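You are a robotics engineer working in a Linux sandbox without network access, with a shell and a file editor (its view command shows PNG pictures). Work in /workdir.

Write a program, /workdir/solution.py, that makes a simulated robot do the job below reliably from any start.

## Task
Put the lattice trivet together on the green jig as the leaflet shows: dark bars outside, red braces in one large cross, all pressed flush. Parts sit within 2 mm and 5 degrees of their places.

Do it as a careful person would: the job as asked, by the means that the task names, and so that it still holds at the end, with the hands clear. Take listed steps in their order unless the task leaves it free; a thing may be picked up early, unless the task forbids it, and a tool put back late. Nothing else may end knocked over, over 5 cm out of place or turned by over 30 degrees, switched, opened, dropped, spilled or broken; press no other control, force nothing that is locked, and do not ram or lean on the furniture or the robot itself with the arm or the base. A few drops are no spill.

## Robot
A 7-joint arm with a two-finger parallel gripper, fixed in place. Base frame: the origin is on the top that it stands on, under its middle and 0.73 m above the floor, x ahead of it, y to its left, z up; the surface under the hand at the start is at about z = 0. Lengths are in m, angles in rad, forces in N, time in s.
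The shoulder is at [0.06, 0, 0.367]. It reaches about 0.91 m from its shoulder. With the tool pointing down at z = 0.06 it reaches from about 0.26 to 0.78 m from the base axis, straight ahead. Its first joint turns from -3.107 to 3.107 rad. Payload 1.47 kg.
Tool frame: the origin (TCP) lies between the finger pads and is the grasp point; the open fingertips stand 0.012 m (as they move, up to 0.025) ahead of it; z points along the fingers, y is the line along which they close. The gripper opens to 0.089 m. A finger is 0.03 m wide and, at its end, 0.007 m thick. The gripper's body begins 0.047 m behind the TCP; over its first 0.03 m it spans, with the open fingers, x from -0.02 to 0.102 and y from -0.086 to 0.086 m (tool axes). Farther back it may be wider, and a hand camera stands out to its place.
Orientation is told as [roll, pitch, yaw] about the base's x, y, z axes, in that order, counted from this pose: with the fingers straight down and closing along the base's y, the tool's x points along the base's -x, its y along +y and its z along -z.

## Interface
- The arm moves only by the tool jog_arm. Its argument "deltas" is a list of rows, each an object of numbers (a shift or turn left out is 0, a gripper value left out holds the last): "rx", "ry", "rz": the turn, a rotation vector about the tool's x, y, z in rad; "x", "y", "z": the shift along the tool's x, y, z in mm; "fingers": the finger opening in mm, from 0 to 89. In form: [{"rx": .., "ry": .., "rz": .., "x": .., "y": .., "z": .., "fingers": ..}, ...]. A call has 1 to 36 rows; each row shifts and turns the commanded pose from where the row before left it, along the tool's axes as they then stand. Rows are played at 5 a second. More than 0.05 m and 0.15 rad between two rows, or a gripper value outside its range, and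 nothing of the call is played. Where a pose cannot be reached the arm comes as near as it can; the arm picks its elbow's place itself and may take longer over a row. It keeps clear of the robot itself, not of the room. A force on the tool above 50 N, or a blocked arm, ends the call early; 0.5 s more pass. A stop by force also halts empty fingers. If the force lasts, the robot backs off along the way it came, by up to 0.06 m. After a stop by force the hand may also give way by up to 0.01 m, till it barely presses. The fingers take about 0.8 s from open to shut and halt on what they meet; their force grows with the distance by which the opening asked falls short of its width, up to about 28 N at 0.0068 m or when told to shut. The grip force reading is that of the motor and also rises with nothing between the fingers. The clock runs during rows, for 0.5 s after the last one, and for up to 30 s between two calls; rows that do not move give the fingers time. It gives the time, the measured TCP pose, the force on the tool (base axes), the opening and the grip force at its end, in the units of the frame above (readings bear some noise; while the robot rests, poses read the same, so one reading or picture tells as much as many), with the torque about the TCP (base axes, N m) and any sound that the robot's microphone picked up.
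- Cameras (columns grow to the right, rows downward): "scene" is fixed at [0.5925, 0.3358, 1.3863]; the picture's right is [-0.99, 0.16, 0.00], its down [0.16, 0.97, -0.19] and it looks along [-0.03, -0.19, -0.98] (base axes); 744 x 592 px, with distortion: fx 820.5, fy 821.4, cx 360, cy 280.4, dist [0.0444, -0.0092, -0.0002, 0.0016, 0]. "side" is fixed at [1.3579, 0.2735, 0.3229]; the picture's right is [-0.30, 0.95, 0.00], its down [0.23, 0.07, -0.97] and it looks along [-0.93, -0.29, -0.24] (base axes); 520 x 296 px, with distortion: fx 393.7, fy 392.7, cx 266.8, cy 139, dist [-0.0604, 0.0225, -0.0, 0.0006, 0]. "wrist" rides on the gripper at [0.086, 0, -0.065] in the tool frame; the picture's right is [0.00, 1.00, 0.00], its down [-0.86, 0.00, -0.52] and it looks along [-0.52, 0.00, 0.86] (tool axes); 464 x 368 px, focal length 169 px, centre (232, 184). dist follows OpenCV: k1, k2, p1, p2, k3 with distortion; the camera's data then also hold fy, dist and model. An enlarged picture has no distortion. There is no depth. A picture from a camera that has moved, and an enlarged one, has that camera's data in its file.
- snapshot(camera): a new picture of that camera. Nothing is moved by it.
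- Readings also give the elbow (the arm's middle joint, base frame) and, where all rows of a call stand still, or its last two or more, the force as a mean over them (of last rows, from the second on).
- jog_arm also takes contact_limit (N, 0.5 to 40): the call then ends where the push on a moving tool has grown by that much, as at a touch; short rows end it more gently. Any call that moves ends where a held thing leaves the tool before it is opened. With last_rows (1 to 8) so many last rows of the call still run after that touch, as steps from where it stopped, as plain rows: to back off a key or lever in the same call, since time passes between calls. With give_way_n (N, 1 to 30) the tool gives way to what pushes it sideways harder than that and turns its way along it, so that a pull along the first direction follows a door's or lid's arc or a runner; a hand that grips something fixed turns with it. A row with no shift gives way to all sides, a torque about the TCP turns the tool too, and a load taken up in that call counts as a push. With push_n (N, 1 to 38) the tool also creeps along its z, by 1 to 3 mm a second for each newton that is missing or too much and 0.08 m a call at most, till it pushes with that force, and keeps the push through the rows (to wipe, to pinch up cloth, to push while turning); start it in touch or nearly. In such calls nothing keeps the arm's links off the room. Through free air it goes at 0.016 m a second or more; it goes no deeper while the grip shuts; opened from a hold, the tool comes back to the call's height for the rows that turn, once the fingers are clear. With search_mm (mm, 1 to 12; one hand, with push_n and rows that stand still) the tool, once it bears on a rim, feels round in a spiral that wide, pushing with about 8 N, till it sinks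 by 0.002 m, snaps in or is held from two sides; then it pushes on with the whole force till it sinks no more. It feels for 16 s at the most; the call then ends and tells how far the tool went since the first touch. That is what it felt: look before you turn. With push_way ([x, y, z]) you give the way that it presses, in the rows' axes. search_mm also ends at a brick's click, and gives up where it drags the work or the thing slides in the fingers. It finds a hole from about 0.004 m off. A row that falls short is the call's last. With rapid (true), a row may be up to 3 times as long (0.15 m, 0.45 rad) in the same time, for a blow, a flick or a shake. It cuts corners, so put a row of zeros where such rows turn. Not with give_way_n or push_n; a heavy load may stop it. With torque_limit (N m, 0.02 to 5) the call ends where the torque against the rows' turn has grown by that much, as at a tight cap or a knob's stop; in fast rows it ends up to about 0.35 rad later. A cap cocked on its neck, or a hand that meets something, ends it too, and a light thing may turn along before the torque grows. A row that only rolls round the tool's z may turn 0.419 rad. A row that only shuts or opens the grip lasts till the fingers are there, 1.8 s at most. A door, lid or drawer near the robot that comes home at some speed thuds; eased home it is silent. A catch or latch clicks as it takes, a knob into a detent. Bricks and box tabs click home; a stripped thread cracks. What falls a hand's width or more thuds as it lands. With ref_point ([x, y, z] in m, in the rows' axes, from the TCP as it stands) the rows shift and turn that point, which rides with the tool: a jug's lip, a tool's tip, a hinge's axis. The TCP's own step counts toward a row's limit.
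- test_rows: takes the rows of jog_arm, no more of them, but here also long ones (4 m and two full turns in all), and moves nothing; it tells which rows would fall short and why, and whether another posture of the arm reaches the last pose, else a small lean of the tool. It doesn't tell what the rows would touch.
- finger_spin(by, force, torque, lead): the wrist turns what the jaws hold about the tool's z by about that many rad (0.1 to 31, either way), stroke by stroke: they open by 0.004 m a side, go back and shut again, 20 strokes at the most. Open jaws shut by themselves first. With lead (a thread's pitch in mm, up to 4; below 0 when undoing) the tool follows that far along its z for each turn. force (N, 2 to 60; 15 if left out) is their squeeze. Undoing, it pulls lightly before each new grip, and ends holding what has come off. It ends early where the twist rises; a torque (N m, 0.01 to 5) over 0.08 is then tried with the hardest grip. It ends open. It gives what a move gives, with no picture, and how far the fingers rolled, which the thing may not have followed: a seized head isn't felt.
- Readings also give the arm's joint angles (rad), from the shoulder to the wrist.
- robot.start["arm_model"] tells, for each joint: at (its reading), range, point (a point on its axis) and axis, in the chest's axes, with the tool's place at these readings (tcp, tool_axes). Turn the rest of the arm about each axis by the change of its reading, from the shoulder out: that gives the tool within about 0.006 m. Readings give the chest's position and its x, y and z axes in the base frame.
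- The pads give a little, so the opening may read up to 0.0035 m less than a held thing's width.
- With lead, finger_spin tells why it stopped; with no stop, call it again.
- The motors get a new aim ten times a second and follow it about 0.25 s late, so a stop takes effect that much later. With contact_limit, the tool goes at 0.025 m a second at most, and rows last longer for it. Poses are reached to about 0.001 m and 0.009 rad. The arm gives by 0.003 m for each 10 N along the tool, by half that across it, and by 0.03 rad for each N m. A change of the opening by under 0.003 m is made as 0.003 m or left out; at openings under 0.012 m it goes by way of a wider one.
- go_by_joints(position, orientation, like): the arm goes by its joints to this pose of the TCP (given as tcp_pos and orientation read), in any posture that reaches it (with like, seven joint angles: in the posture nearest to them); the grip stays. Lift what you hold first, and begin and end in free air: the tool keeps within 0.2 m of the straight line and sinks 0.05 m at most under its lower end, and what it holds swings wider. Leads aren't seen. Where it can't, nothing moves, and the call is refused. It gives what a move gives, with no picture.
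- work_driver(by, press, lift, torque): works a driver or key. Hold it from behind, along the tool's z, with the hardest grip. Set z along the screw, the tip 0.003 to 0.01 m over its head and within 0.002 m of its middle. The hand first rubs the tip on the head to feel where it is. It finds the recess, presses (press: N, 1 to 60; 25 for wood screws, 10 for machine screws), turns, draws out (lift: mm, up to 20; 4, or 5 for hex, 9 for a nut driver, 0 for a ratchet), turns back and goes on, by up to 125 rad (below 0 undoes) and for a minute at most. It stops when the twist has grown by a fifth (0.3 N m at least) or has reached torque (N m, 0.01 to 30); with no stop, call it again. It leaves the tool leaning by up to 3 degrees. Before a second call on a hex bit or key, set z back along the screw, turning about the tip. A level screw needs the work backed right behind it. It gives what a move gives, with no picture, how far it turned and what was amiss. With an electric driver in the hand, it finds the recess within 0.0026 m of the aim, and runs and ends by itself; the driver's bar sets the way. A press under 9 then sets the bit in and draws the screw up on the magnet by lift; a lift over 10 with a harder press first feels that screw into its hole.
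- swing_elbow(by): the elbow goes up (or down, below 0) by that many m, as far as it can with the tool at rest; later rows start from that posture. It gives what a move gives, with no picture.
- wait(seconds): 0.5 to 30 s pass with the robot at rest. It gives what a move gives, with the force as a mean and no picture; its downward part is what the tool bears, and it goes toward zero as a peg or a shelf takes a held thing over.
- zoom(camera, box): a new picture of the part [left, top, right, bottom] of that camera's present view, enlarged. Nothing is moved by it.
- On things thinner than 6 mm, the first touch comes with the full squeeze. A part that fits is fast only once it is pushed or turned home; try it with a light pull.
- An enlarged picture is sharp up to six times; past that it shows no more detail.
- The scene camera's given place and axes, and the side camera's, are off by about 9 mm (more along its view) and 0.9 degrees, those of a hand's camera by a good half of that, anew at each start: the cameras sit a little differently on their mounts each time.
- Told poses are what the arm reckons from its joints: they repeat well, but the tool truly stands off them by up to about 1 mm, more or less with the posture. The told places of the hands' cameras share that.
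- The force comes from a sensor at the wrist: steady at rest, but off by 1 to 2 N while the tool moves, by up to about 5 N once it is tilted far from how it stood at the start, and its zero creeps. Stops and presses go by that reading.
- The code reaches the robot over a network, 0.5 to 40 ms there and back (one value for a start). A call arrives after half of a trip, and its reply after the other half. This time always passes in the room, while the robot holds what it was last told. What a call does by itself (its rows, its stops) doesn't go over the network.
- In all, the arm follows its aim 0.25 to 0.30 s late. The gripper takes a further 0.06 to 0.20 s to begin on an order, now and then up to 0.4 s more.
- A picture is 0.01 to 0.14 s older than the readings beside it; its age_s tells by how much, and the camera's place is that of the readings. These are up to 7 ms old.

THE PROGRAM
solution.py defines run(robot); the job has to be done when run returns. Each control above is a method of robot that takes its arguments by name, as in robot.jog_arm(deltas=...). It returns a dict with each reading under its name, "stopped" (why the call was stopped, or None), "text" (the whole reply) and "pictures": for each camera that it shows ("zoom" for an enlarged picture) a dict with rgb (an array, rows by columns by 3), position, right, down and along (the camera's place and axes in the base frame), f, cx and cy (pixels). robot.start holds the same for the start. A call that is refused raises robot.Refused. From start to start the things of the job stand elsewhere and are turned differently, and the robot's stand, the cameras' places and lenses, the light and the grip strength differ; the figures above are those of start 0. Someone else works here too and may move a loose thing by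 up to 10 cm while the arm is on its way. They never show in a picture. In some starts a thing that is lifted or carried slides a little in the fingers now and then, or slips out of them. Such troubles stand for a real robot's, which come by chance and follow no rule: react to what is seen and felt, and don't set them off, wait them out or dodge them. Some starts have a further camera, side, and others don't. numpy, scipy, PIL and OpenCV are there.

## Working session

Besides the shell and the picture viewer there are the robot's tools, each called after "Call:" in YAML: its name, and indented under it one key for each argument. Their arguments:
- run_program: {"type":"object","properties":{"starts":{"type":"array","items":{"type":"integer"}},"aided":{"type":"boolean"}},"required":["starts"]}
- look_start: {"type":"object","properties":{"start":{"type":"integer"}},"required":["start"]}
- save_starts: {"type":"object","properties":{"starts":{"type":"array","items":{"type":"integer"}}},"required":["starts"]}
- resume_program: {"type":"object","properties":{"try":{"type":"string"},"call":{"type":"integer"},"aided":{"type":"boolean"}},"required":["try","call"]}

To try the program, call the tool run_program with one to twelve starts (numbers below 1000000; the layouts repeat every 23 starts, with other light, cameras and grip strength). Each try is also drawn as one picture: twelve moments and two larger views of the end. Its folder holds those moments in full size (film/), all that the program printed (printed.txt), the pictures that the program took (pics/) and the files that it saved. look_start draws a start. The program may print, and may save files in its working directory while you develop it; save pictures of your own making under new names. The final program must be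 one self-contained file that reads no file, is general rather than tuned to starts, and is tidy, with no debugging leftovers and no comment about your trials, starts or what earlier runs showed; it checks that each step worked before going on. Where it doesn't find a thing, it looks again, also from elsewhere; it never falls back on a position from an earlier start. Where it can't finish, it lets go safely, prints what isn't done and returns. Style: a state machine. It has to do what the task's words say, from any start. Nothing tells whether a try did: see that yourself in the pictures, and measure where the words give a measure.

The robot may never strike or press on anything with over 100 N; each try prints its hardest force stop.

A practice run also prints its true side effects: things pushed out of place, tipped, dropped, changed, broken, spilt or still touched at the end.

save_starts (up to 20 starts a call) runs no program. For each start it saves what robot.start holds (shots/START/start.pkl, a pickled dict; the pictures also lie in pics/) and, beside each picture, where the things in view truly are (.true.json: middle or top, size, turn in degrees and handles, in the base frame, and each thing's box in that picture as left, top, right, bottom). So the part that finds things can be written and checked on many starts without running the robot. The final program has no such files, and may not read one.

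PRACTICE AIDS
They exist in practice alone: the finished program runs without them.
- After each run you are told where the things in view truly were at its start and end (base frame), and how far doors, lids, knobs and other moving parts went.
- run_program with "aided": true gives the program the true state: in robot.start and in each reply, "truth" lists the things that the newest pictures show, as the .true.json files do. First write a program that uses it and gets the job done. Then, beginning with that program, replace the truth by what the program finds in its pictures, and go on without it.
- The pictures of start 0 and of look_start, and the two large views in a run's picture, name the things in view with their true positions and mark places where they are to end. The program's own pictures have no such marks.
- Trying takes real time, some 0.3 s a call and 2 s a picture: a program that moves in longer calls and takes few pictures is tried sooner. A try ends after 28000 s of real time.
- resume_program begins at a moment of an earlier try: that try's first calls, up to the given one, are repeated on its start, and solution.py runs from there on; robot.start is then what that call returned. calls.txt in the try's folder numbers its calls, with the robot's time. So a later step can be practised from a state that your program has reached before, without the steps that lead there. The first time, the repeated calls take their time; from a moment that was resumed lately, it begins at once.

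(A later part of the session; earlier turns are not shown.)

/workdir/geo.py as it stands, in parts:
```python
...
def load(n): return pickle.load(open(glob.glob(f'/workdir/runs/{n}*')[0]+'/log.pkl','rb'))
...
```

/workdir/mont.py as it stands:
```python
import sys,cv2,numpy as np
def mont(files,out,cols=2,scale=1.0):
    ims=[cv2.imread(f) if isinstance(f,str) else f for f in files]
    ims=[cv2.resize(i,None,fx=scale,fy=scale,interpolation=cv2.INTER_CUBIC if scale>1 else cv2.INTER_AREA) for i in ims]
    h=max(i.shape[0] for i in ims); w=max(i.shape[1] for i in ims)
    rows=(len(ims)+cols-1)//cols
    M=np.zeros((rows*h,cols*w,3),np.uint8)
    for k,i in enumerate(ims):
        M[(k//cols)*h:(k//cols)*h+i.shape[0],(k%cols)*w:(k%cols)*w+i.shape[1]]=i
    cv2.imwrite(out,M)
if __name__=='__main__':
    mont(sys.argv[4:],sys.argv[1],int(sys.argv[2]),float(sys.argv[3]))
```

View /workdir/pics/a.png

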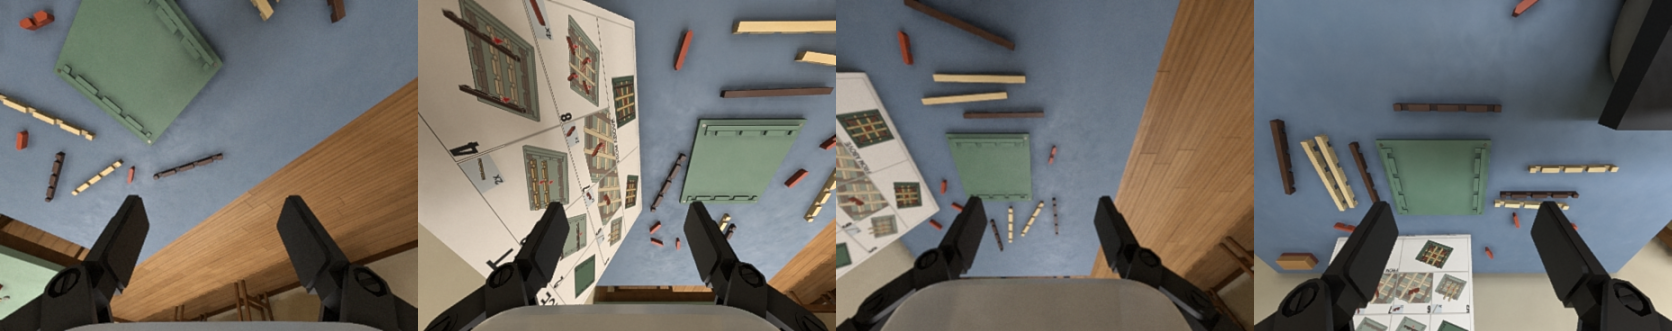

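```bash
mkdir -p /workdir/src; cd /workdir; cat > src/1_geometry.py <<'E'
"""Put the lattice trivet together on the green jig, in the order of the leaflet.

Lengths are in mm and poses are 4x4 matrices in the base frame. A part's frame
lies at its middle, with x along it and z toward its notches. The jig's frame
lies on the middle of its plate, with x along the lower bars.
"""
from dataclasses import dataclass
from functools import lru_cache
from itertools import product

import cv2
import numpy as np
from scipy.ndimage import gaussian_filter1d
from scipy.spatial.transform import Rotation

PITCH = 52.0
LINES = PITCH * np.array([-1.5, -0.5, 0.5, 1.5])
HEIGHT = 15.0
PLATE = np.array([240.0, 220.0, 12.0])
LEAFLET_WIDTH, LEAFLET_LENGTH, LEAFLET_SLOPE = 425.0, 305.0, np.radians(60)
SHOULDER = np.array([60.0, 0.0, 367.0])
DOWN = np.diag([1.0, -1.0, -1.0, 1.0])


# ---------------------------------------------------------------- geometry

def frame(xyz=(0, 0, 0), turn=(0, 0, 0)):
    pose = np.eye(4)
    pose[:3, :3] = Rotation.from_rotvec(turn).as_matrix()
    pose[:3, 3] = xyz
    return pose


def level(x, y, z, heading):
    return frame((x, y, z), (0, 0, heading))


def shifted(pose, by):
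    return frame(by) @ pose


def inverse(pose):
    return np.linalg.inv(pose)


def apply(pose, points):
    return np.asarray(points, float) @ pose[:3, :3].T + pose[:3, 3]


def turn_of(pose):
    return Rotation.from_matrix(pose[:3, :3]).as_rotvec()


def heading_of(pose):
    return np.arctan2(pose[1, 0], pose[0, 0])


def wrap(angle):
    return (angle + np.pi) % (2 * np.pi) - np.pi


def norm(vectors):
    return np.linalg.norm(vectors, axis=-1)


def prism(outline, low, high, axis):
    """The two caps of a convex outline that is drawn out along an axis."""
    outline = np.array(outline, float)
    return np.array([np.insert(outline, axis, end, axis=1) for end in (low, high)])


def box(x0, x1, y0, y1, z0, z1):
    return prism([(x0, y0), (x1, y0), (x1, y1), (x0, y1)], z0, z1, 2)


def tooth(a, b, base, top, chamfer):
    return [(a, base), (b, base), (b, top - chamfer), (b - chamfer, top),
            (a + chamfer, top), (a, top - chamfer)]


def between_slots(end, slot):
    marks = [-end] + [line + side * slot / 2 for line in LINES for side in (-1, 1)] + [end]
    return zip(marks[::2], marks[1::2])


class Shape:
    """A union of convex solids, with points strung along their edges."""

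    def __init__(self, solids, spacing=3.0):
        self.solids = solids
        self.corners = np.concatenate([solid.reshape(-1, 3) for solid in solids])
        self.size = np.ptp(self.corners, axis=0)
        faces, points, tangents = [], [], []
        for solid in solids:
            ahead = np.roll(solid, -1, axis=1)
            cap = np.cross(solid[0, 1] - solid[0, 0], solid[0, 2] - solid[0, 0])
            normals = np.vstack([np.cross(ahead[0] - solid[0], solid[1] - solid[0]), cap, cap])
            spots = np.vstack([solid[0], solid[:, 0]])
            outward = np.sign(((spots - solid.mean((0, 1))) * normals).sum(1))
            normals *= (outward / norm(normals))[:, None]
            faces.append(np.c_[normals, (normals * spots).sum(1)])
            for a, b in zip(np.vstack([*solid, solid[0]]), np.vstack([*ahead, solid[1]])):
                count = int(norm(b - a) / spacing + 0.1)
                points += [a + (b - a) * (i + 0.5) / count for i in range(count)]
                tangents += [(b - a) / norm(b - a)] * count
        most = max(map(len, faces))
        self.faces = np.array([np.pad(f, ((0, most - len(f)), (0, 0)), 'edge') for f in faces])
        self.points, self.tangents = np.array(points), np.array(tangents)

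    def cast(self, origin, rays):
        """How far each ray runs till it meets the shape, and the normal there."""
        slope = np.tensordot(rays, self.faces[..., :3], (1, 2))
        slope[np.abs(slope) < 1e-12] = 1e-12
        run = (self.faces[..., 3] - self.faces[..., :3] @ origin) / slope
        entering = np.where(slope < 0, run, -np.inf)
        enter, leave = entering.max(2), np.where(slope > 0, run, np.inf).min(2)
        enter[(enter > leave) | (enter < 0)] = np.inf
        index, solid = np.arange(len(rays)), enter.argmin(1)
        return enter[index, solid], self.faces[solid, entering[index, solid].argmax(1), :3]

    def distance(self, points):
        """How far outside the shape each point lies at least; negative inside."""
        return (np.tensordot(points, self.faces[..., :3], (1, 2)) - self.faces[..., 3]).max(2).min(1)


def bar_shape():
    top, floor = HEIGHT / 2, HEIGHT / 2 - 8
    teeth = [prism(tooth(a, b, floor, top, 1.0), -5.9, 5.9, 1) for a, b in between_slots(97.9, 12.7)]
    return Shape([box(-97.9, 97.9, -5.9, 5.9, -top, floor)] + teeth)


def brace_shape(notched):
    top, floor = HEIGHT / 2, HEIGHT / 2 - 8
    outline = [(22.8, -4.9), (27.5, 0), (22.8, 4.9), (-22.8, 4.9), (-27.5, 0), (-22.8, -4.9)]
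    if not notched:
        return Shape([prism(outline, -top, top, 2)], 2.0)
    half = np.array(outline[:3] + [(5.5, 4.9), (5.5, -4.9)])
    return Shape([prism(outline, -top, floor, 2), prism(half, floor, top, 2), prism(-half, floor, top, 2)], 2.0)


def jig_shape():
    x, y = PLATE[:2] / 2 - 0.6
    solids = [box(-x, x, -y, y, -PLATE[2], 0)]
    for side in (-1, 1):
        rail = np.array([(98.25, 0), (108.3, 0), (108.3, 6), (99.75, 6), (98.25, 4.5)]) * (side, 1)
        solids.append(prism(rail, -94.05, 94.05, 1))
        solids += [prism(tooth(a, b, 0, 6, 1.5), side * 87.2, side * 97.9, 0)
                   for a, b in between_slots(94.05, 12.5)]
    return Shape(solids)


def leaflet_shape():
    """The leaflet on its stand; the frame lies on its front edge, with y toward the back."""
    back, top = LEAFLET_LENGTH * np.cos(LEAFLET_SLOPE), LEAFLET_LENGTH * np.sin(LEAFLET_SLOPE)
    wedge = [(-3, 0), (back + 40, 0), (back + 40, top), (back - 3, top)]
    return Shape([prism(wedge, -LEAFLET_WIDTH / 2, LEAFLET_WIDTH / 2, 0)], 50)


def tip_length(opening):
    """How far the fingertips stand ahead of the TCP; the fingers swing on 55 mm links."""
    return np.sqrt(55.0 ** 2 - (opening / 2 - 8.9) ** 2) - 30.0


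@lru_cache(maxsize=None)
def finger_shape(opening, margin=0.0):
    gap, tip = opening / 2, tip_length(opening)
    solids = []
    for side in (-1, 1):
        for thick, end in ((7, tip), (13, tip - 14)):
            solids.append(box(-15 - margin, 15 + margin, side * (gap - margin / 2),
                              side * (gap + thick + margin), tip - 42, end + margin))
    return Shape(solids, 4.0)


@lru_cache(maxsize=None)
def palm_shape(opening):
    """Knuckles, body, camera and wrist, in the tool frame."""
    gap, tip = opening / 2, tip_length(opening)
    bulge = 57 + 0.33 * opening
    knuckle = np.array([(gap, tip - 40), (gap + 19, tip - 40), (bulge, -54), (bulge, -62), (52, -85), (gap / 2, -85)])
    return Shape([prism(knuckle, -17, 17, 0), prism(knuckle * (-1, 1), -17, 17, 0),
                  prism([(-24, -52), (24, -52), (40, -150), (-40, -150)], -54, 54, 1),
                  box(-62, -36, -22, 22, -135, -90), box(-50, 50, -50, 50, -290, -150)], 12.0)


BAR, PLAIN_BRACE, NOTCHED_BRACE = bar_shape(), brace_shape(False), brace_shape(True)
JIG, LEAFLET = jig_shape(), leaflet_shape()
CAMERA = Shape([box(68, 104, -14, 14, -84, -46)], 12.0)
STAND = Shape([box(-170, 132, -125, 235, 60, 102), box(-10, 126, -66, 66, 0, 440)], 50)


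@dataclass(eq=False)
class Body:
    shape: Shape
    pose: np.ndarray
    colour: str = 'other'

    @property
    def place(self):
        return self.pose[:3, 3]

    @property
    def corners(self):
        return apply(self.pose, self.shape.corners)

    def distance(self, points):
        return self.shape.distance(apply(inverse(self.pose), points))

    def at(self, pose):
        return Body(self.shape, pose, self.colour)


def cast(bodies, origin, rays):
    """For each ray: the distance to the first body, the normal there and that body's index."""
    runs, normals, hit = np.full(len(rays), 1e6), np.zeros((len(rays), 3)), np.full(len(rays), -1)
    for index, body in enumerate(bodies):
        axes = body.pose[:3, :3]
        run, normal = body.shape.cast((origin - body.place) @ axes, rays @ axes)
        nearer = run < runs
        runs[nearer], normals[nearer], hit[nearer] = run[nearer], normal[nearer] @ axes.T, index
    return runs, normals, hit


E
cat > src/2_vision.py <<'E'
# ---------------------------------------------------------------- vision

TABLE_TINT = np.exp([-0.135, 0.0, 0.135])
RED_KEY, GREEN_KEY = np.array([1.0, -1.0, 0.0]), np.array([0.0, 1.0, -1.0])


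def told_camera_pose(picture):
    pose = np.eye(4)
    axes = np.c_[picture['right'], picture['down'], picture['along']]
    pose[:3, :3] = Rotation.from_matrix(axes).as_matrix()
    pose[:3, 3] = 1000 * np.asarray(picture['position'])
    return pose


def white_balance(rgb):
    """Gains that give the blue table top its usual tint."""
    pixels = cv2.blur(rgb.astype(np.float32), (5, 5)).reshape(-1, 3) + 4
    pixels = pixels[pixels[:, 1] > 50]
    blueness = np.log(pixels[:, 2] / pixels[:, 0]) + np.log(pixels[:, 2] / pixels[:, 1])
    table = np.median(pixels[blueness > np.percentile(blueness, 95) - 0.12], axis=0)
    return TABLE_TINT * table[1] / table


class View:
    """A picture with its camera; `carrier` is the pose that the camera is mounted on."""

    def __init__(self, picture, gains, carrier, mount, hand=()):
        self.rgb = (picture['rgb'] * gains).astype(np.float32)
        self.f = picture['f']
        self.centre = np.array([picture['cx'], picture['cy']]) - 0.5
        self.size = np.array(self.rgb.shape[1::-1])
        self.carrier, self.mount, self.hand = carrier, mount, list(hand)
        self._masks = None

    @property
    def pose(self):
        return self.carrier @ self.mount

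    @property
    def eye(self):
        return self.pose[:3, 3]

    def project(self, points):
        local = apply(inverse(self.pose), points)
        return self.centre + self.f * local[..., :2] / np.maximum(local[..., 2:], 1)

    def rays(self, pixels):
        rays = np.c_[(pixels - self.centre) / self.f, np.ones(len(pixels))] @ self.pose[:3, :3].T
        return rays / norm(rays)[:, None]

    def holds(self, points, border=4):
        pixels = self.project(points)
        return ((pixels > border) & (pixels < self.size - border)).all(-1)

    def sees(self, points):
        rays = points - self.eye
        return self.holds(points) & (cast(self.hand, self.eye, rays)[0] > 1)

    def cover(self, bodies):
        """The pixels that the bodies take up."""
        mask = np.zeros(self.size[::-1], np.uint8)
        for body in bodies:
            for solid in body.shape.solids:
                corners = apply(body.pose, solid.reshape(-1, 3))
                corners = corners[(corners - self.eye) @ self.pose[:3, 2] > 10]
                if len(corners) > 2:
                    hull = cv2.convexHull(np.round(16 * self.project(corners)).astype(np.int32))
                    cv2.fillConvexPoly(mask, hull, 1, shift=4)
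        return mask > 0

    def mask(self, colour):
        if self._masks is None:
            rgb = cv2.GaussianBlur(self.rgb, (0, 0), 0.9) + 3
            green = rgb[..., 1]
            r, b = np.log(rgb[..., 0] / green), np.log(rgb[..., 2] / green)
            blue = (r < -0.03) & (b > 0.03)
            usual = np.median(green[blue]) if blue.mean() > 0.02 else 105.0
            light = (r > 0.03) & (r < 0.42) & (r + b < -0.08) & (green > 0.3 * usual)
            self._masks = {
                'table': blue & (green > 0.25 * usual),
                'green': (r < -0.1) & (b < -0.07) & (green > 0.25 * usual),
                'white': (np.abs(r - 0.02) < 0.09) & (np.abs(b + 0.02) < 0.09) & (green > usual),
                'light': light,
                'dark': (r > 0.06) & (r < 0.62) & ~light & (rgb[..., 0] > 22) & (green < usual),
                'red': r > 0.47}
        return self._masks[colour]

    def from_above(self, mask, grid, hidden=()):
        """A mask of this picture, read off at the points of a grid."""
        if hidden:
            mask = mask & ~cv2.dilate(self.cover(hidden).astype(np.uint8), np.ones((3, 3))).astype(bool)
        pixels = self.project(grid).astype(np.float32)
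        return cv2.remap(mask.astype(np.float32), pixels, None, cv2.INTER_LINEAR) > 0.5


def ground_grid(middle, reach, step, z):
    steps = np.arange(-reach, reach, step)
    x, y = np.meshgrid(middle[0] + steps, middle[1] + steps)
    return np.dstack([x, y, np.full_like(x, z)])


def best_rectangle(points, length, width, cell, headings):
    """The rectangle that holds most points: its middle, its heading and the count."""
    best = (None, None, -1)
    for heading in headings:
        axes = level(0, 0, 0, heading)[:2, :2]
        local = points @ axes
        low = local.min(0) - cell
        cells = np.round((local - low) / cell).astype(int)
        counts = np.zeros(cells.max(0) + 2, np.float32)
        np.add.at(counts, tuple(cells.T), 1)
        window = (int(width / cell) | 1, int(length / cell) | 1)
        sums = cv2.boxFilter(counts, -1, window, normalize=False, borderType=cv2.BORDER_CONSTANT)
        sums = cv2.GaussianBlur(sums, (0, 0), 1.5)
        if sums.max() > best[2]:
            peak = np.array(np.unravel_index(sums.argmax(), sums.shape))
            best = (axes @ (low + cell * peak), heading, sums.max())
    return best


def find_parts(views, colour, middle, reach, z, hidden):
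    """Rough poses of the bars or braces of one colour that lie about a place."""
    cell = 1.5
    length = (PLAIN_BRACE if colour == 'red' else BAR).size[0]
    grid = ground_grid(middle, reach, cell, z)
    mask = np.any([v.from_above(v.mask(colour), grid, v.hand + hidden) for v in views], axis=0)
    mask = cv2.morphologyEx(mask.astype(np.uint8), cv2.MORPH_OPEN, np.ones((3, 3)))
    count, labels = cv2.connectedComponents(cv2.dilate(mask, np.ones((11, 11))))
    least, found = 5.5 * length / cell ** 2, []
    for label in range(1, count):
        points = grid[(labels == label) & (mask > 0)][:, :2]
        while least < len(points) < 25 * least:
            place, heading, filled = best_rectangle(points, length, 14, cell, np.radians(np.arange(0, 180, 2)))
            along, across = np.abs((points - place) @ level(0, 0, 0, heading)[:2, :2]).T
            own = (along < length / 2 + 12) & (across < 13)
            if filled < least:
                break
            (x, y), sides, angle = cv2.minAreaRect(points[own].astype(np.float32))
            if max(sides) > 0.8 * length:
                found.append(level(x, y, z, np.radians(angle + 90 * (sides[1] > sides[0]))))
            points = points[~own]
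    return found


def find_jig(view, z):
    """The jig's rough pose, from the largest green patch of its size."""
    grid = ground_grid(SHOULDER, 1000, 2.5, z)
    mask = view.from_above(view.mask('green'), grid, view.hand).astype(np.uint8)
    count, labels = cv2.connectedComponents(cv2.morphologyEx(mask, cv2.MORPH_OPEN, np.ones((5, 5))))
    for label in sorted(range(1, count), key=lambda k: -(labels == k).sum()):
        (x, y), sides, angle = cv2.minAreaRect(grid[labels == label][:, :2].astype(np.float32))
        if np.all(np.abs(np.sort(sides) - np.sort(PLATE[:2])) < 25):
            return level(x, y, z, np.radians(angle + 90 * (sides[1] > sides[0])))
    return None


def find_leaflet(views, jig, z):
    """The leaflet's pose, from the line beside the jig where the table gives way to white paper."""
    cell = 2.5
    grid = ground_grid(jig.place, 560, cell, z)
    paper, table = (np.any([v.from_above(v.mask(colour), grid, v.hand) for v in views], axis=0)
                    for colour in ('white', 'table'))
    best = (0, None)
    for side, skew in product((0, np.pi), np.radians(np.arange(-14, 14.1, 1))):
        base = level(*jig.place[:2], z, heading_of(jig.pose) + side + skew)
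        x, y = np.meshgrid(np.arange(-400, 400, cell), np.arange(110, 400, cell))
        spots = (apply(base, np.dstack([x, y, 0 * x])) - grid[0, 0])[..., :2].astype(np.float32) / cell
        white, blue = (cv2.blur(cv2.remap(m.astype(np.float32), spots, None, cv2.INTER_LINEAR), (1, 3))
                       for m in (paper, table))
        edge = cv2.blur(white[4:] * blue[:-4], (int(LEAFLET_WIDTH / cell), 1), borderType=cv2.BORDER_CONSTANT)
        row, column = np.unravel_index(edge.argmax(), edge.shape)
        if edge.max() > best[0]:
            best = (edge.max(), base @ frame((x[0, column], y[row + 2, 0], 0)))
    return Body(LEAFLET, best[1]) if best[0] > 0.55 else None


def trace_edges(view, body, others, reach, outline_only):
    """Look across each visible edge of a body for steps in the picture.

    Gives the edge points, the directions in which they are measured, and for each
    point the three clearest steps: their offsets and their strengths.
    """
    eye, bodies = view.eye, [body] + others + view.hand
    points = apply(body.pose, body.shape.points)
    tangents = body.shape.tangents @ body.pose[:3, :3].T
    across = np.cross(points - eye, tangents)
    keep = view.holds(points, 6) & (norm(across) > 0.3 * norm(points - eye))
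    points, tangents, across = points[keep], tangents[keep], across[keep] / norm(across[keep])[:, None]
    if len(points) == 0:
        return None
    depth = norm(points - eye)
    (run_a, normal_a, hit_a), (run_b, normal_b, hit_b) = (
        cast(bodies, eye, (points + side * across - eye) / depth[:, None]) for side in (0.03, -0.03))
    bare = np.array([other.colour in ('green', 'other') for other in others], bool)
    bare = np.r_[False, bare, np.zeros(len(view.hand), bool), True]
    outline = ((hit_a == 0) & bare[hit_b]) | ((hit_b == 0) & bare[hit_a])
    step = (hit_a != hit_b) | ((normal_a * normal_b).sum(1) < 0.95) | (np.abs(run_a - run_b) > 2)
    keep = (np.abs(np.minimum(run_a, run_b) - depth) < 0.3) & (outline if outline_only else step)
    if not keep.any():
        return None
    points, tangents, across, outline = points[keep], tangents[keep], across[keep], outline[keep]
    inward = np.where(hit_a[keep] == 0, 1, -1)[:, None]

    pixel = np.median(depth[keep]) / view.f
    count = int(np.ceil(reach / pixel)) + 3
    offsets = pixel * np.arange(-count, count + 1)
    spots = (points[:, None, None] + tangents[:, None, None] * np.linspace(-1, 1, 5)[:, None, None]
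             + across[:, None, None] * offsets[:, None])
    pixels = view.project(spots).astype(np.float32).reshape(len(points), -1, 2)
    strips = cv2.remap(view.rgb, pixels, None, cv2.INTER_LINEAR, borderMode=cv2.BORDER_REPLICATE)
    slope = gaussian_filter1d(strips.reshape(len(points), 5, -1, 3).mean(1), 1.0, axis=1, order=1)
    key = GREEN_KEY if body.colour == 'green' else RED_KEY
    strength = np.where(outline[:, None], inward * (slope @ key), 0.5 * norm(slope))

    before, here, after = strength[:, 1:-3], strength[:, 2:-2], strength[:, 3:-1]
    peaks = np.where((here >= before) & (here > after) & (here > 0.9), here, 0)
    exact = offsets[2:-2] + 0.5 * pixel * (before - after) / np.minimum(before - 2 * here + after, -1e-6)
    order = np.argsort(-peaks, axis=1)[:, :3]
    return points, across, np.take_along_axis(exact, order, 1), np.take_along_axis(peaks, order, 1)


def twist_rows(pose, points, directions):
    """How points move along their directions when a pose shifts and turns about its own axes."""
    directions = directions @ pose[:3, :3]
    return np.c_[directions, np.cross(apply(inverse(pose), points), directions)]


def fit(views, bodies, others, spread, reaches, mount_spread=None):
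    """Move the bodies as one till their edges lie on those in the pictures.

    `spread` tells how far their pose may be off, as shifts and turns about the axes
    of the first; `reaches` how far to search in each pass. With `mount_spread` the
    camera's mount is fitted too. Gives the share of edge points that found an edge.
    """
    prior = 1 / np.maximum(np.r_[spread, mount_spread or np.zeros(6)], 1e-5) ** 2
    total, support = np.zeros(12), 0.0
    for reach in reaches:
        rows, offsets, strengths = [], [], []
        for view, body in product(views, bodies):
            traced = trace_edges(view, body, [b for b in bodies if b is not body] + others, reach, reach > 1.3)
            if traced:
                points, across, offset, strength = traced
                rows.append(np.c_[twist_rows(bodies[0].pose, points, across), -twist_rows(view.pose, points, across)])
                offsets.append(offset)
                strengths.append(strength)
        if sum(map(len, rows)) < 12:
            return 0.0
        rows, offsets, strengths = np.vstack(rows), np.vstack(offsets), np.vstack(strengths)
        index, change = np.arange(len(rows)), np.zeros(12)
        for width in reach * np.array([0.8, 0.6, 0.45, 0.35, 0.25, 0.2]):
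            misses = offsets - (rows @ change)[:, None]
            choice = (np.sqrt(strengths) / (1 + (misses / width) ** 2)).argmax(1)
            miss, seen = misses[index, choice], strengths[index, choice] > 0
            weight = seen / (1 + (miss / width) ** 2) ** 2 * min(1, 60 / len(rows)) / 0.15 ** 2
            change += np.linalg.solve((rows.T * weight) @ rows + np.diag(prior),
                                      rows.T @ (weight * miss) - prior * (total + change))
        support = np.mean(seen & (np.abs(miss) < max(0.45, reach / 3)))
        total += change
        motion = bodies[0].pose @ frame(change[:3], change[3:6]) @ inverse(bodies[0].pose)
        for body in bodies:
            body.pose = motion @ body.pose
        for view in views:
            view.mount = view.mount @ frame(change[6:9], change[9:])
    return support


def mismatch(views, body, others):
    """The area about a body where its colour and its outline disagree, as a share of its own."""
    wrong = area = 0.0
    for view in views:
        own, scale = view.cover([body]), norm(body.place - view.eye) / view.f
        rim = np.ones((2 * int(2.5 / scale) + 1,) * 2)
        near = cv2.dilate(own.astype(np.uint8), rim).astype(bool) & ~view.cover(view.hand + others)
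        differs = (near & (own != view.mask(body.colour))).astype(np.uint8)
        wrong += cv2.morphologyEx(differs, cv2.MORPH_OPEN, np.ones((3, 3))).sum() * scale ** 2
        area += (own & near).sum() * scale ** 2
    return wrong / area if area > 60 else 1.0


E
cat > t.py <<'E'
exec(open('src/1_geometry.py').read()+open('src/2_vision.py').read())
import pickle,time
from mont import mont
ims=[]
for s in range(12):
    p=pickle.load(open(f'shots/{s}/start.pkl','rb'))['pictures']['scene']
    K=np.array([[p['f'],0,p['cx']-.5],[0,p['f'],p['cy']-.5],[0,0,1]]); p['rgb']=cv2.undistort(p['rgb'],K,p['dist'])
    t=time.time(); v=View(p,white_balance(p['rgb']),told_camera_pose(p),np.eye(4)); J=find_jig(v,12)
    im=p['rgb'][:,:,::-1].copy()
    if J is None: print(s,'nojig'); ims.append(im); continue
    jig=Body(JIG,J,'green'); lf=find_leaflet([v],jig,0); n=[]
    def dr(b,c):
        cs,_=cv2.findContours(v.cover([b]).astype(np.uint8),0,1); cv2.drawContours(im,cs,-1,c,1)
    dr(jig,(0,255,0))
    if lf: dr(lf,(255,0,255))
    for col,c in (('dark',(255,255,0)),('light',(255,0,0)),('red',(0,255,255))):
        F=find_parts([v],col,jig.place,560,7.5,[jig]+([lf] if lf else [])); n.append(len(F))
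        for T in F: dr(Body(PLAIN_BRACE if col=='red' else BAR,T),c)
    rel=inverse(J)@lf.pose if lf else np.eye(4)
    print(s,J[:2,3].round(),round(heading_of(J),2),n,rel[:2,3].round(),round(heading_of(rel),2),round(time.time()-t,1)); ims.append(im)
mont(ims,'pics/a.png',4,.65)
E
python3 t.py
```

```text
0 [508.  31.] 3.14 [4, 9, 5] [-46. 247.] -0.03 1.0
1 [ 309. -297.] 3.12 [4, 4, 6] [ -4. 233.] -0.03 0.7
2 [ 556. -138.] 2.36 [4, 4, 5] [ -36. -227.] 3.04 1.0
3 [504. -11.] 3.14 [4, 9, 6] [ 37. 242.] -0.02 1.1
4 [524. -12.] 3.14 [4, 4, 5] [-16. 227.] 0.02 0.5
5 [ 289. -399.] 1.57 [4, 12, 5] [-125. -217.] -3.11 1.4
6 [ 511. -127.] 2.36 [3, 4, 4] [ -18. -231.] -3.09 0.6
7 [ 385. -305.] 3.14 [4, 5, 5] [-22. 226.] 0.09 0.7
8 [486.  -2.] 3.13 [3, 4, 6] [ 48. 238.] 0.05 0.7
9 [ 358. -294.] 2.36 [5, 8, 5] [ 30. 218.] 0.0 1.5
10 [ 412. -282.] 3.14 [3, 7, 5] [-22. 230.] -0.07 0.8
11 [500.  60.] 3.13 [5, 10, 8] [ 65. 232.] 0.09 1.2
```

View /workdir/pics/a.png

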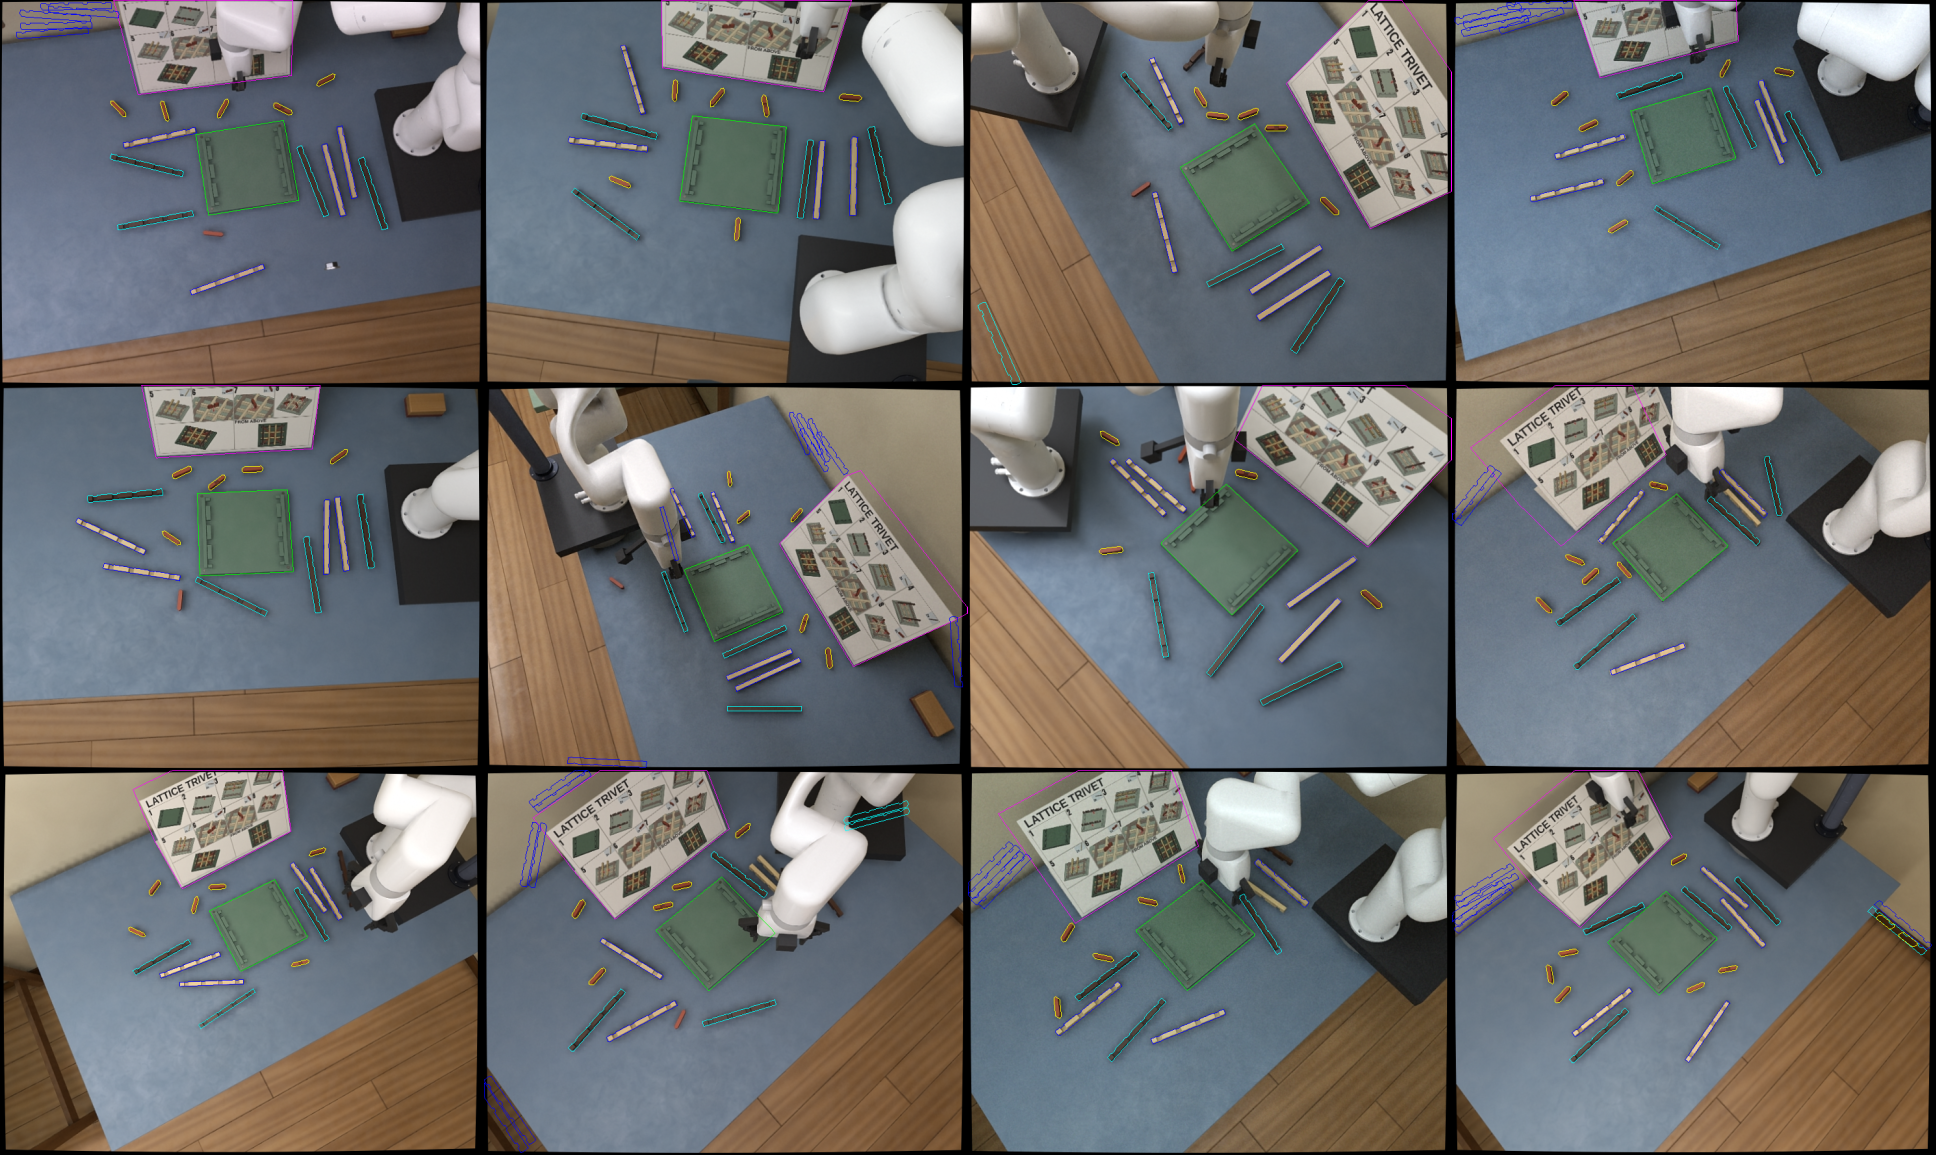

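```bash
cd /workdir; ls; ls src runs; cat src/1_geometry.py
```

```text
C0.pkl
base.py
cal0.py
cal1.py
cal2.py
geo.py
mont.py
pics
runs
shots
show.py
solution.py
src
start0
t.py
runs:
002_start0
003_start0
004_start0
005_start0
006_start0
007_start0
008_start0

src:
1_geometry.py
2_vision.py
"""Put the lattice trivet together on the green jig, in the order of the leaflet.

Lengths are in mm and poses are 4x4 matrices in the base frame. A part's frame
lies at its middle, with x along it and z toward its notches. The jig's frame
lies on the middle of its plate, with x along the lower bars.
"""
from dataclasses import dataclass
from functools import lru_cache
from itertools import product

import cv2
import numpy as np
from scipy.ndimage import gaussian_filter1d
from scipy.spatial.transform import Rotation

PITCH = 52.0
LINES = PITCH * np.array([-1.5, -0.5, 0.5, 1.5])
HEIGHT = 15.0
PLATE = np.array([240.0, 220.0, 12.0])
LEAFLET_WIDTH, LEAFLET_LENGTH, LEAFLET_SLOPE = 425.0, 305.0, np.radians(60)
SHOULDER = np.array([60.0, 0.0, 367.0])
DOWN = np.diag([1.0, -1.0, -1.0, 1.0])


# ---------------------------------------------------------------- geometry

def frame(xyz=(0, 0, 0), turn=(0, 0, 0)):
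    pose = np.eye(4)
    pose[:3, :3] = Rotation.from_rotvec(turn).as_matrix()
    pose[:3, 3] = xyz
    return pose


def level(x, y, z, heading):
    return frame((x, y, z), (0, 0, heading))


def shifted(pose, by):
    return frame(by) @ pose


def inverse(pose):
    return np.linalg.inv(pose)


def apply(pose, points):
    return np.asarray(points, float) @ pose[:3, :3].T + pose[:3, 3]


def turn_of(pose):
    return Rotation.from_matrix(pose[:3, :3]).as_rotvec()


def heading_of(pose):
    return np.arctan2(pose[1, 0], pose[0, 0])


def wrap(angle):
    return (angle + np.pi) % (2 * np.pi) - np.pi


def norm(vectors):
    return np.linalg.norm(vectors, axis=-1)


def prism(outline, low, high, axis):
    """The two caps of a convex outline that is drawn out along an axis."""
    outline = np.array(outline, float)
    return np.array([np.insert(outline, axis, end, axis=1) for end in (low, high)])


def box(x0, x1, y0, y1, z0, z1):
    return prism([(x0, y0), (x1, y0), (x1, y1), (x0, y1)], z0, z1, 2)


def tooth(a, b, base, top, chamfer):
    return [(a, base), (b, base), (b, top - chamfer), (b - chamfer, top),
            (a + chamfer, top), (a, top - chamfer)]


def between_slots(end, slot):
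    marks = [-end] + [line + side * slot / 2 for line in LINES for side in (-1, 1)] + [end]
    return zip(marks[::2], marks[1::2])


class Shape:
    """A union of convex solids, with points strung along their edges."""

    def __init__(self, solids, spacing=3.0):
        self.solids = solids
        self.corners = np.concatenate([solid.reshape(-1, 3) for solid in solids])
        self.size = np.ptp(self.corners, axis=0)
        faces, points, tangents = [], [], []
        for solid in solids:
            ahead = np.roll(solid, -1, axis=1)
            cap = np.cross(solid[0, 1] - solid[0, 0], solid[0, 2] - solid[0, 0])
            normals = np.vstack([np.cross(ahead[0] - solid[0], solid[1] - solid[0]), cap, cap])
            spots = np.vstack([solid[0], solid[:, 0]])
            outward = np.sign(((spots - solid.mean((0, 1))) * normals).sum(1))
            normals *= (outward / norm(normals))[:, None]
            faces.append(np.c_[normals, (normals * spots).sum(1)])
            for a, b in zip(np.vstack([*solid, solid[0]]), np.vstack([*ahead, solid[1]])):
                count = int(norm(b - a) / spacing + 0.1)
                points += [a + (b - a) * (i + 0.5) / count for i in range(count)]
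                tangents += [(b - a) / norm(b - a)] * count
        most = max(map(len, faces))
        self.faces = np.array([np.pad(f, ((0, most - len(f)), (0, 0)), 'edge') for f in faces])
        self.points, self.tangents = np.array(points), np.array(tangents)

    def cast(self, origin, rays):
        """How far each ray runs till it meets the shape, and the normal there."""
        slope = np.tensordot(rays, self.faces[..., :3], (1, 2))
        slope[np.abs(slope) < 1e-12] = 1e-12
        run = (self.faces[..., 3] - self.faces[..., :3] @ origin) / slope
        entering = np.where(slope < 0, run, -np.inf)
        enter, leave = entering.max(2), np.where(slope > 0, run, np.inf).min(2)
        enter[(enter > leave) | (enter < 0)] = np.inf
        index, solid = np.arange(len(rays)), enter.argmin(1)
        return enter[index, solid], self.faces[solid, entering[index, solid].argmax(1), :3]

    def distance(self, points):
        """How far outside the shape each point lies at least; negative inside."""
        return (np.tensordot(points, self.faces[..., :3], (1, 2)) - self.faces[..., 3]).max(2).min(1)


def bar_shape():
    top, floor = HEIGHT / 2, HEIGHT / 2 - 8
    teeth = [prism(tooth(a, b, floor, top, 1.0), -5.9, 5.9, 1) for a, b in between_slots(97.9, 12.7)]
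    return Shape([box(-97.9, 97.9, -5.9, 5.9, -top, floor)] + teeth)


def brace_shape(notched):
    top, floor = HEIGHT / 2, HEIGHT / 2 - 8
    outline = [(22.8, -4.9), (27.5, 0), (22.8, 4.9), (-22.8, 4.9), (-27.5, 0), (-22.8, -4.9)]
    if not notched:
        return Shape([prism(outline, -top, top, 2)], 2.0)
    half = np.array(outline[:3] + [(5.5, 4.9), (5.5, -4.9)])
    return Shape([prism(outline, -top, floor, 2), prism(half, floor, top, 2), prism(-half, floor, top, 2)], 2.0)


def jig_shape():
    x, y = PLATE[:2] / 2 - 0.6
    solids = [box(-x, x, -y, y, -PLATE[2], 0)]
    for side in (-1, 1):
        rail = np.array([(98.25, 0), (108.3, 0), (108.3, 6), (99.75, 6), (98.25, 4.5)]) * (side, 1)
        solids.append(prism(rail, -94.05, 94.05, 1))
        solids += [prism(tooth(a, b, 0, 6, 1.5), side * 87.2, side * 97.9, 0)
                   for a, b in between_slots(94.05, 12.5)]
    return Shape(solids)


def leaflet_shape():
    """The leaflet on its stand; the frame lies on its front edge, with y toward the back."""
    back, top = LEAFLET_LENGTH * np.cos(LEAFLET_SLOPE), LEAFLET_LENGTH * np.sin(LEAFLET_SLOPE)
    wedge = [(-3, 0), (back + 40, 0), (back + 40, top), (back - 3, top)]
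    return Shape([prism(wedge, -LEAFLET_WIDTH / 2, LEAFLET_WIDTH / 2, 0)], 50)


def tip_length(opening):
    """How far the fingertips stand ahead of the TCP; the fingers swing on 55 mm links."""
    return np.sqrt(55.0 ** 2 - (opening / 2 - 8.9) ** 2) - 30.0


@lru_cache(maxsize=None)
def finger_shape(opening, margin=0.0):
    gap, tip = opening / 2, tip_length(opening)
    solids = []
    for side in (-1, 1):
        for thick, end in ((7, tip), (13, tip - 14)):
            solids.append(box(-15 - margin, 15 + margin, side * (gap - margin / 2),
                              side * (gap + thick + margin), tip - 42, end + margin))
    return Shape(solids, 4.0)


@lru_cache(maxsize=None)
def palm_shape(opening):
    """Knuckles, body, camera and wrist, in the tool frame."""
    gap, tip = opening / 2, tip_length(opening)
    bulge = 57 + 0.33 * opening
    knuckle = np.array([(gap, tip - 40), (gap + 19, tip - 40), (bulge, -54), (bulge, -62), (52, -85), (gap / 2, -85)])
    return Shape([prism(knuckle, -17, 17, 0), prism(knuckle * (-1, 1), -17, 17, 0),
                  prism([(-24, -52), (24, -52), (40, -150), (-40, -150)], -54, 54, 1),
                  box(-62, -36, -22, 22, -135, -90), box(-50, 50, -50, 50, -290, -150)], 12.0)


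BAR, PLAIN_BRACE, NOTCHED_BRACE = bar_shape(), brace_shape(False), brace_shape(True)
JIG, LEAFLET = jig_shape(), leaflet_shape()
CAMERA = Shape([box(68, 104, -14, 14, -84, -46)], 12.0)
STAND = Shape([box(-170, 132, -125, 235, 60, 102), box(-10, 126, -66, 66, 0, 440)], 50)


@dataclass(eq=False)
class Body:
    shape: Shape
    pose: np.ndarray
    colour: str = 'other'

    @property
    def place(self):
        return self.pose[:3, 3]

    @property
    def corners(self):
        return apply(self.pose, self.shape.corners)

    def distance(self, points):
        return self.shape.distance(apply(inverse(self.pose), points))

    def at(self, pose):
        return Body(self.shape, pose, self.colour)


def cast(bodies, origin, rays):
    """For each ray: the distance to the first body, the normal there and that body's index."""
    runs, normals, hit = np.full(len(rays), 1e6), np.zeros((len(rays), 3)), np.full(len(rays), -1)
    for index, body in enumerate(bodies):
        axes = body.pose[:3, :3]
        run, normal = body.shape.cast((origin - body.place) @ axes, rays @ axes)
        nearer = run < runs
        runs[nearer], normals[nearer], hit[nearer] = run[nearer], normal[nearer] @ axes.T, index
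    return runs, normals, hit
```

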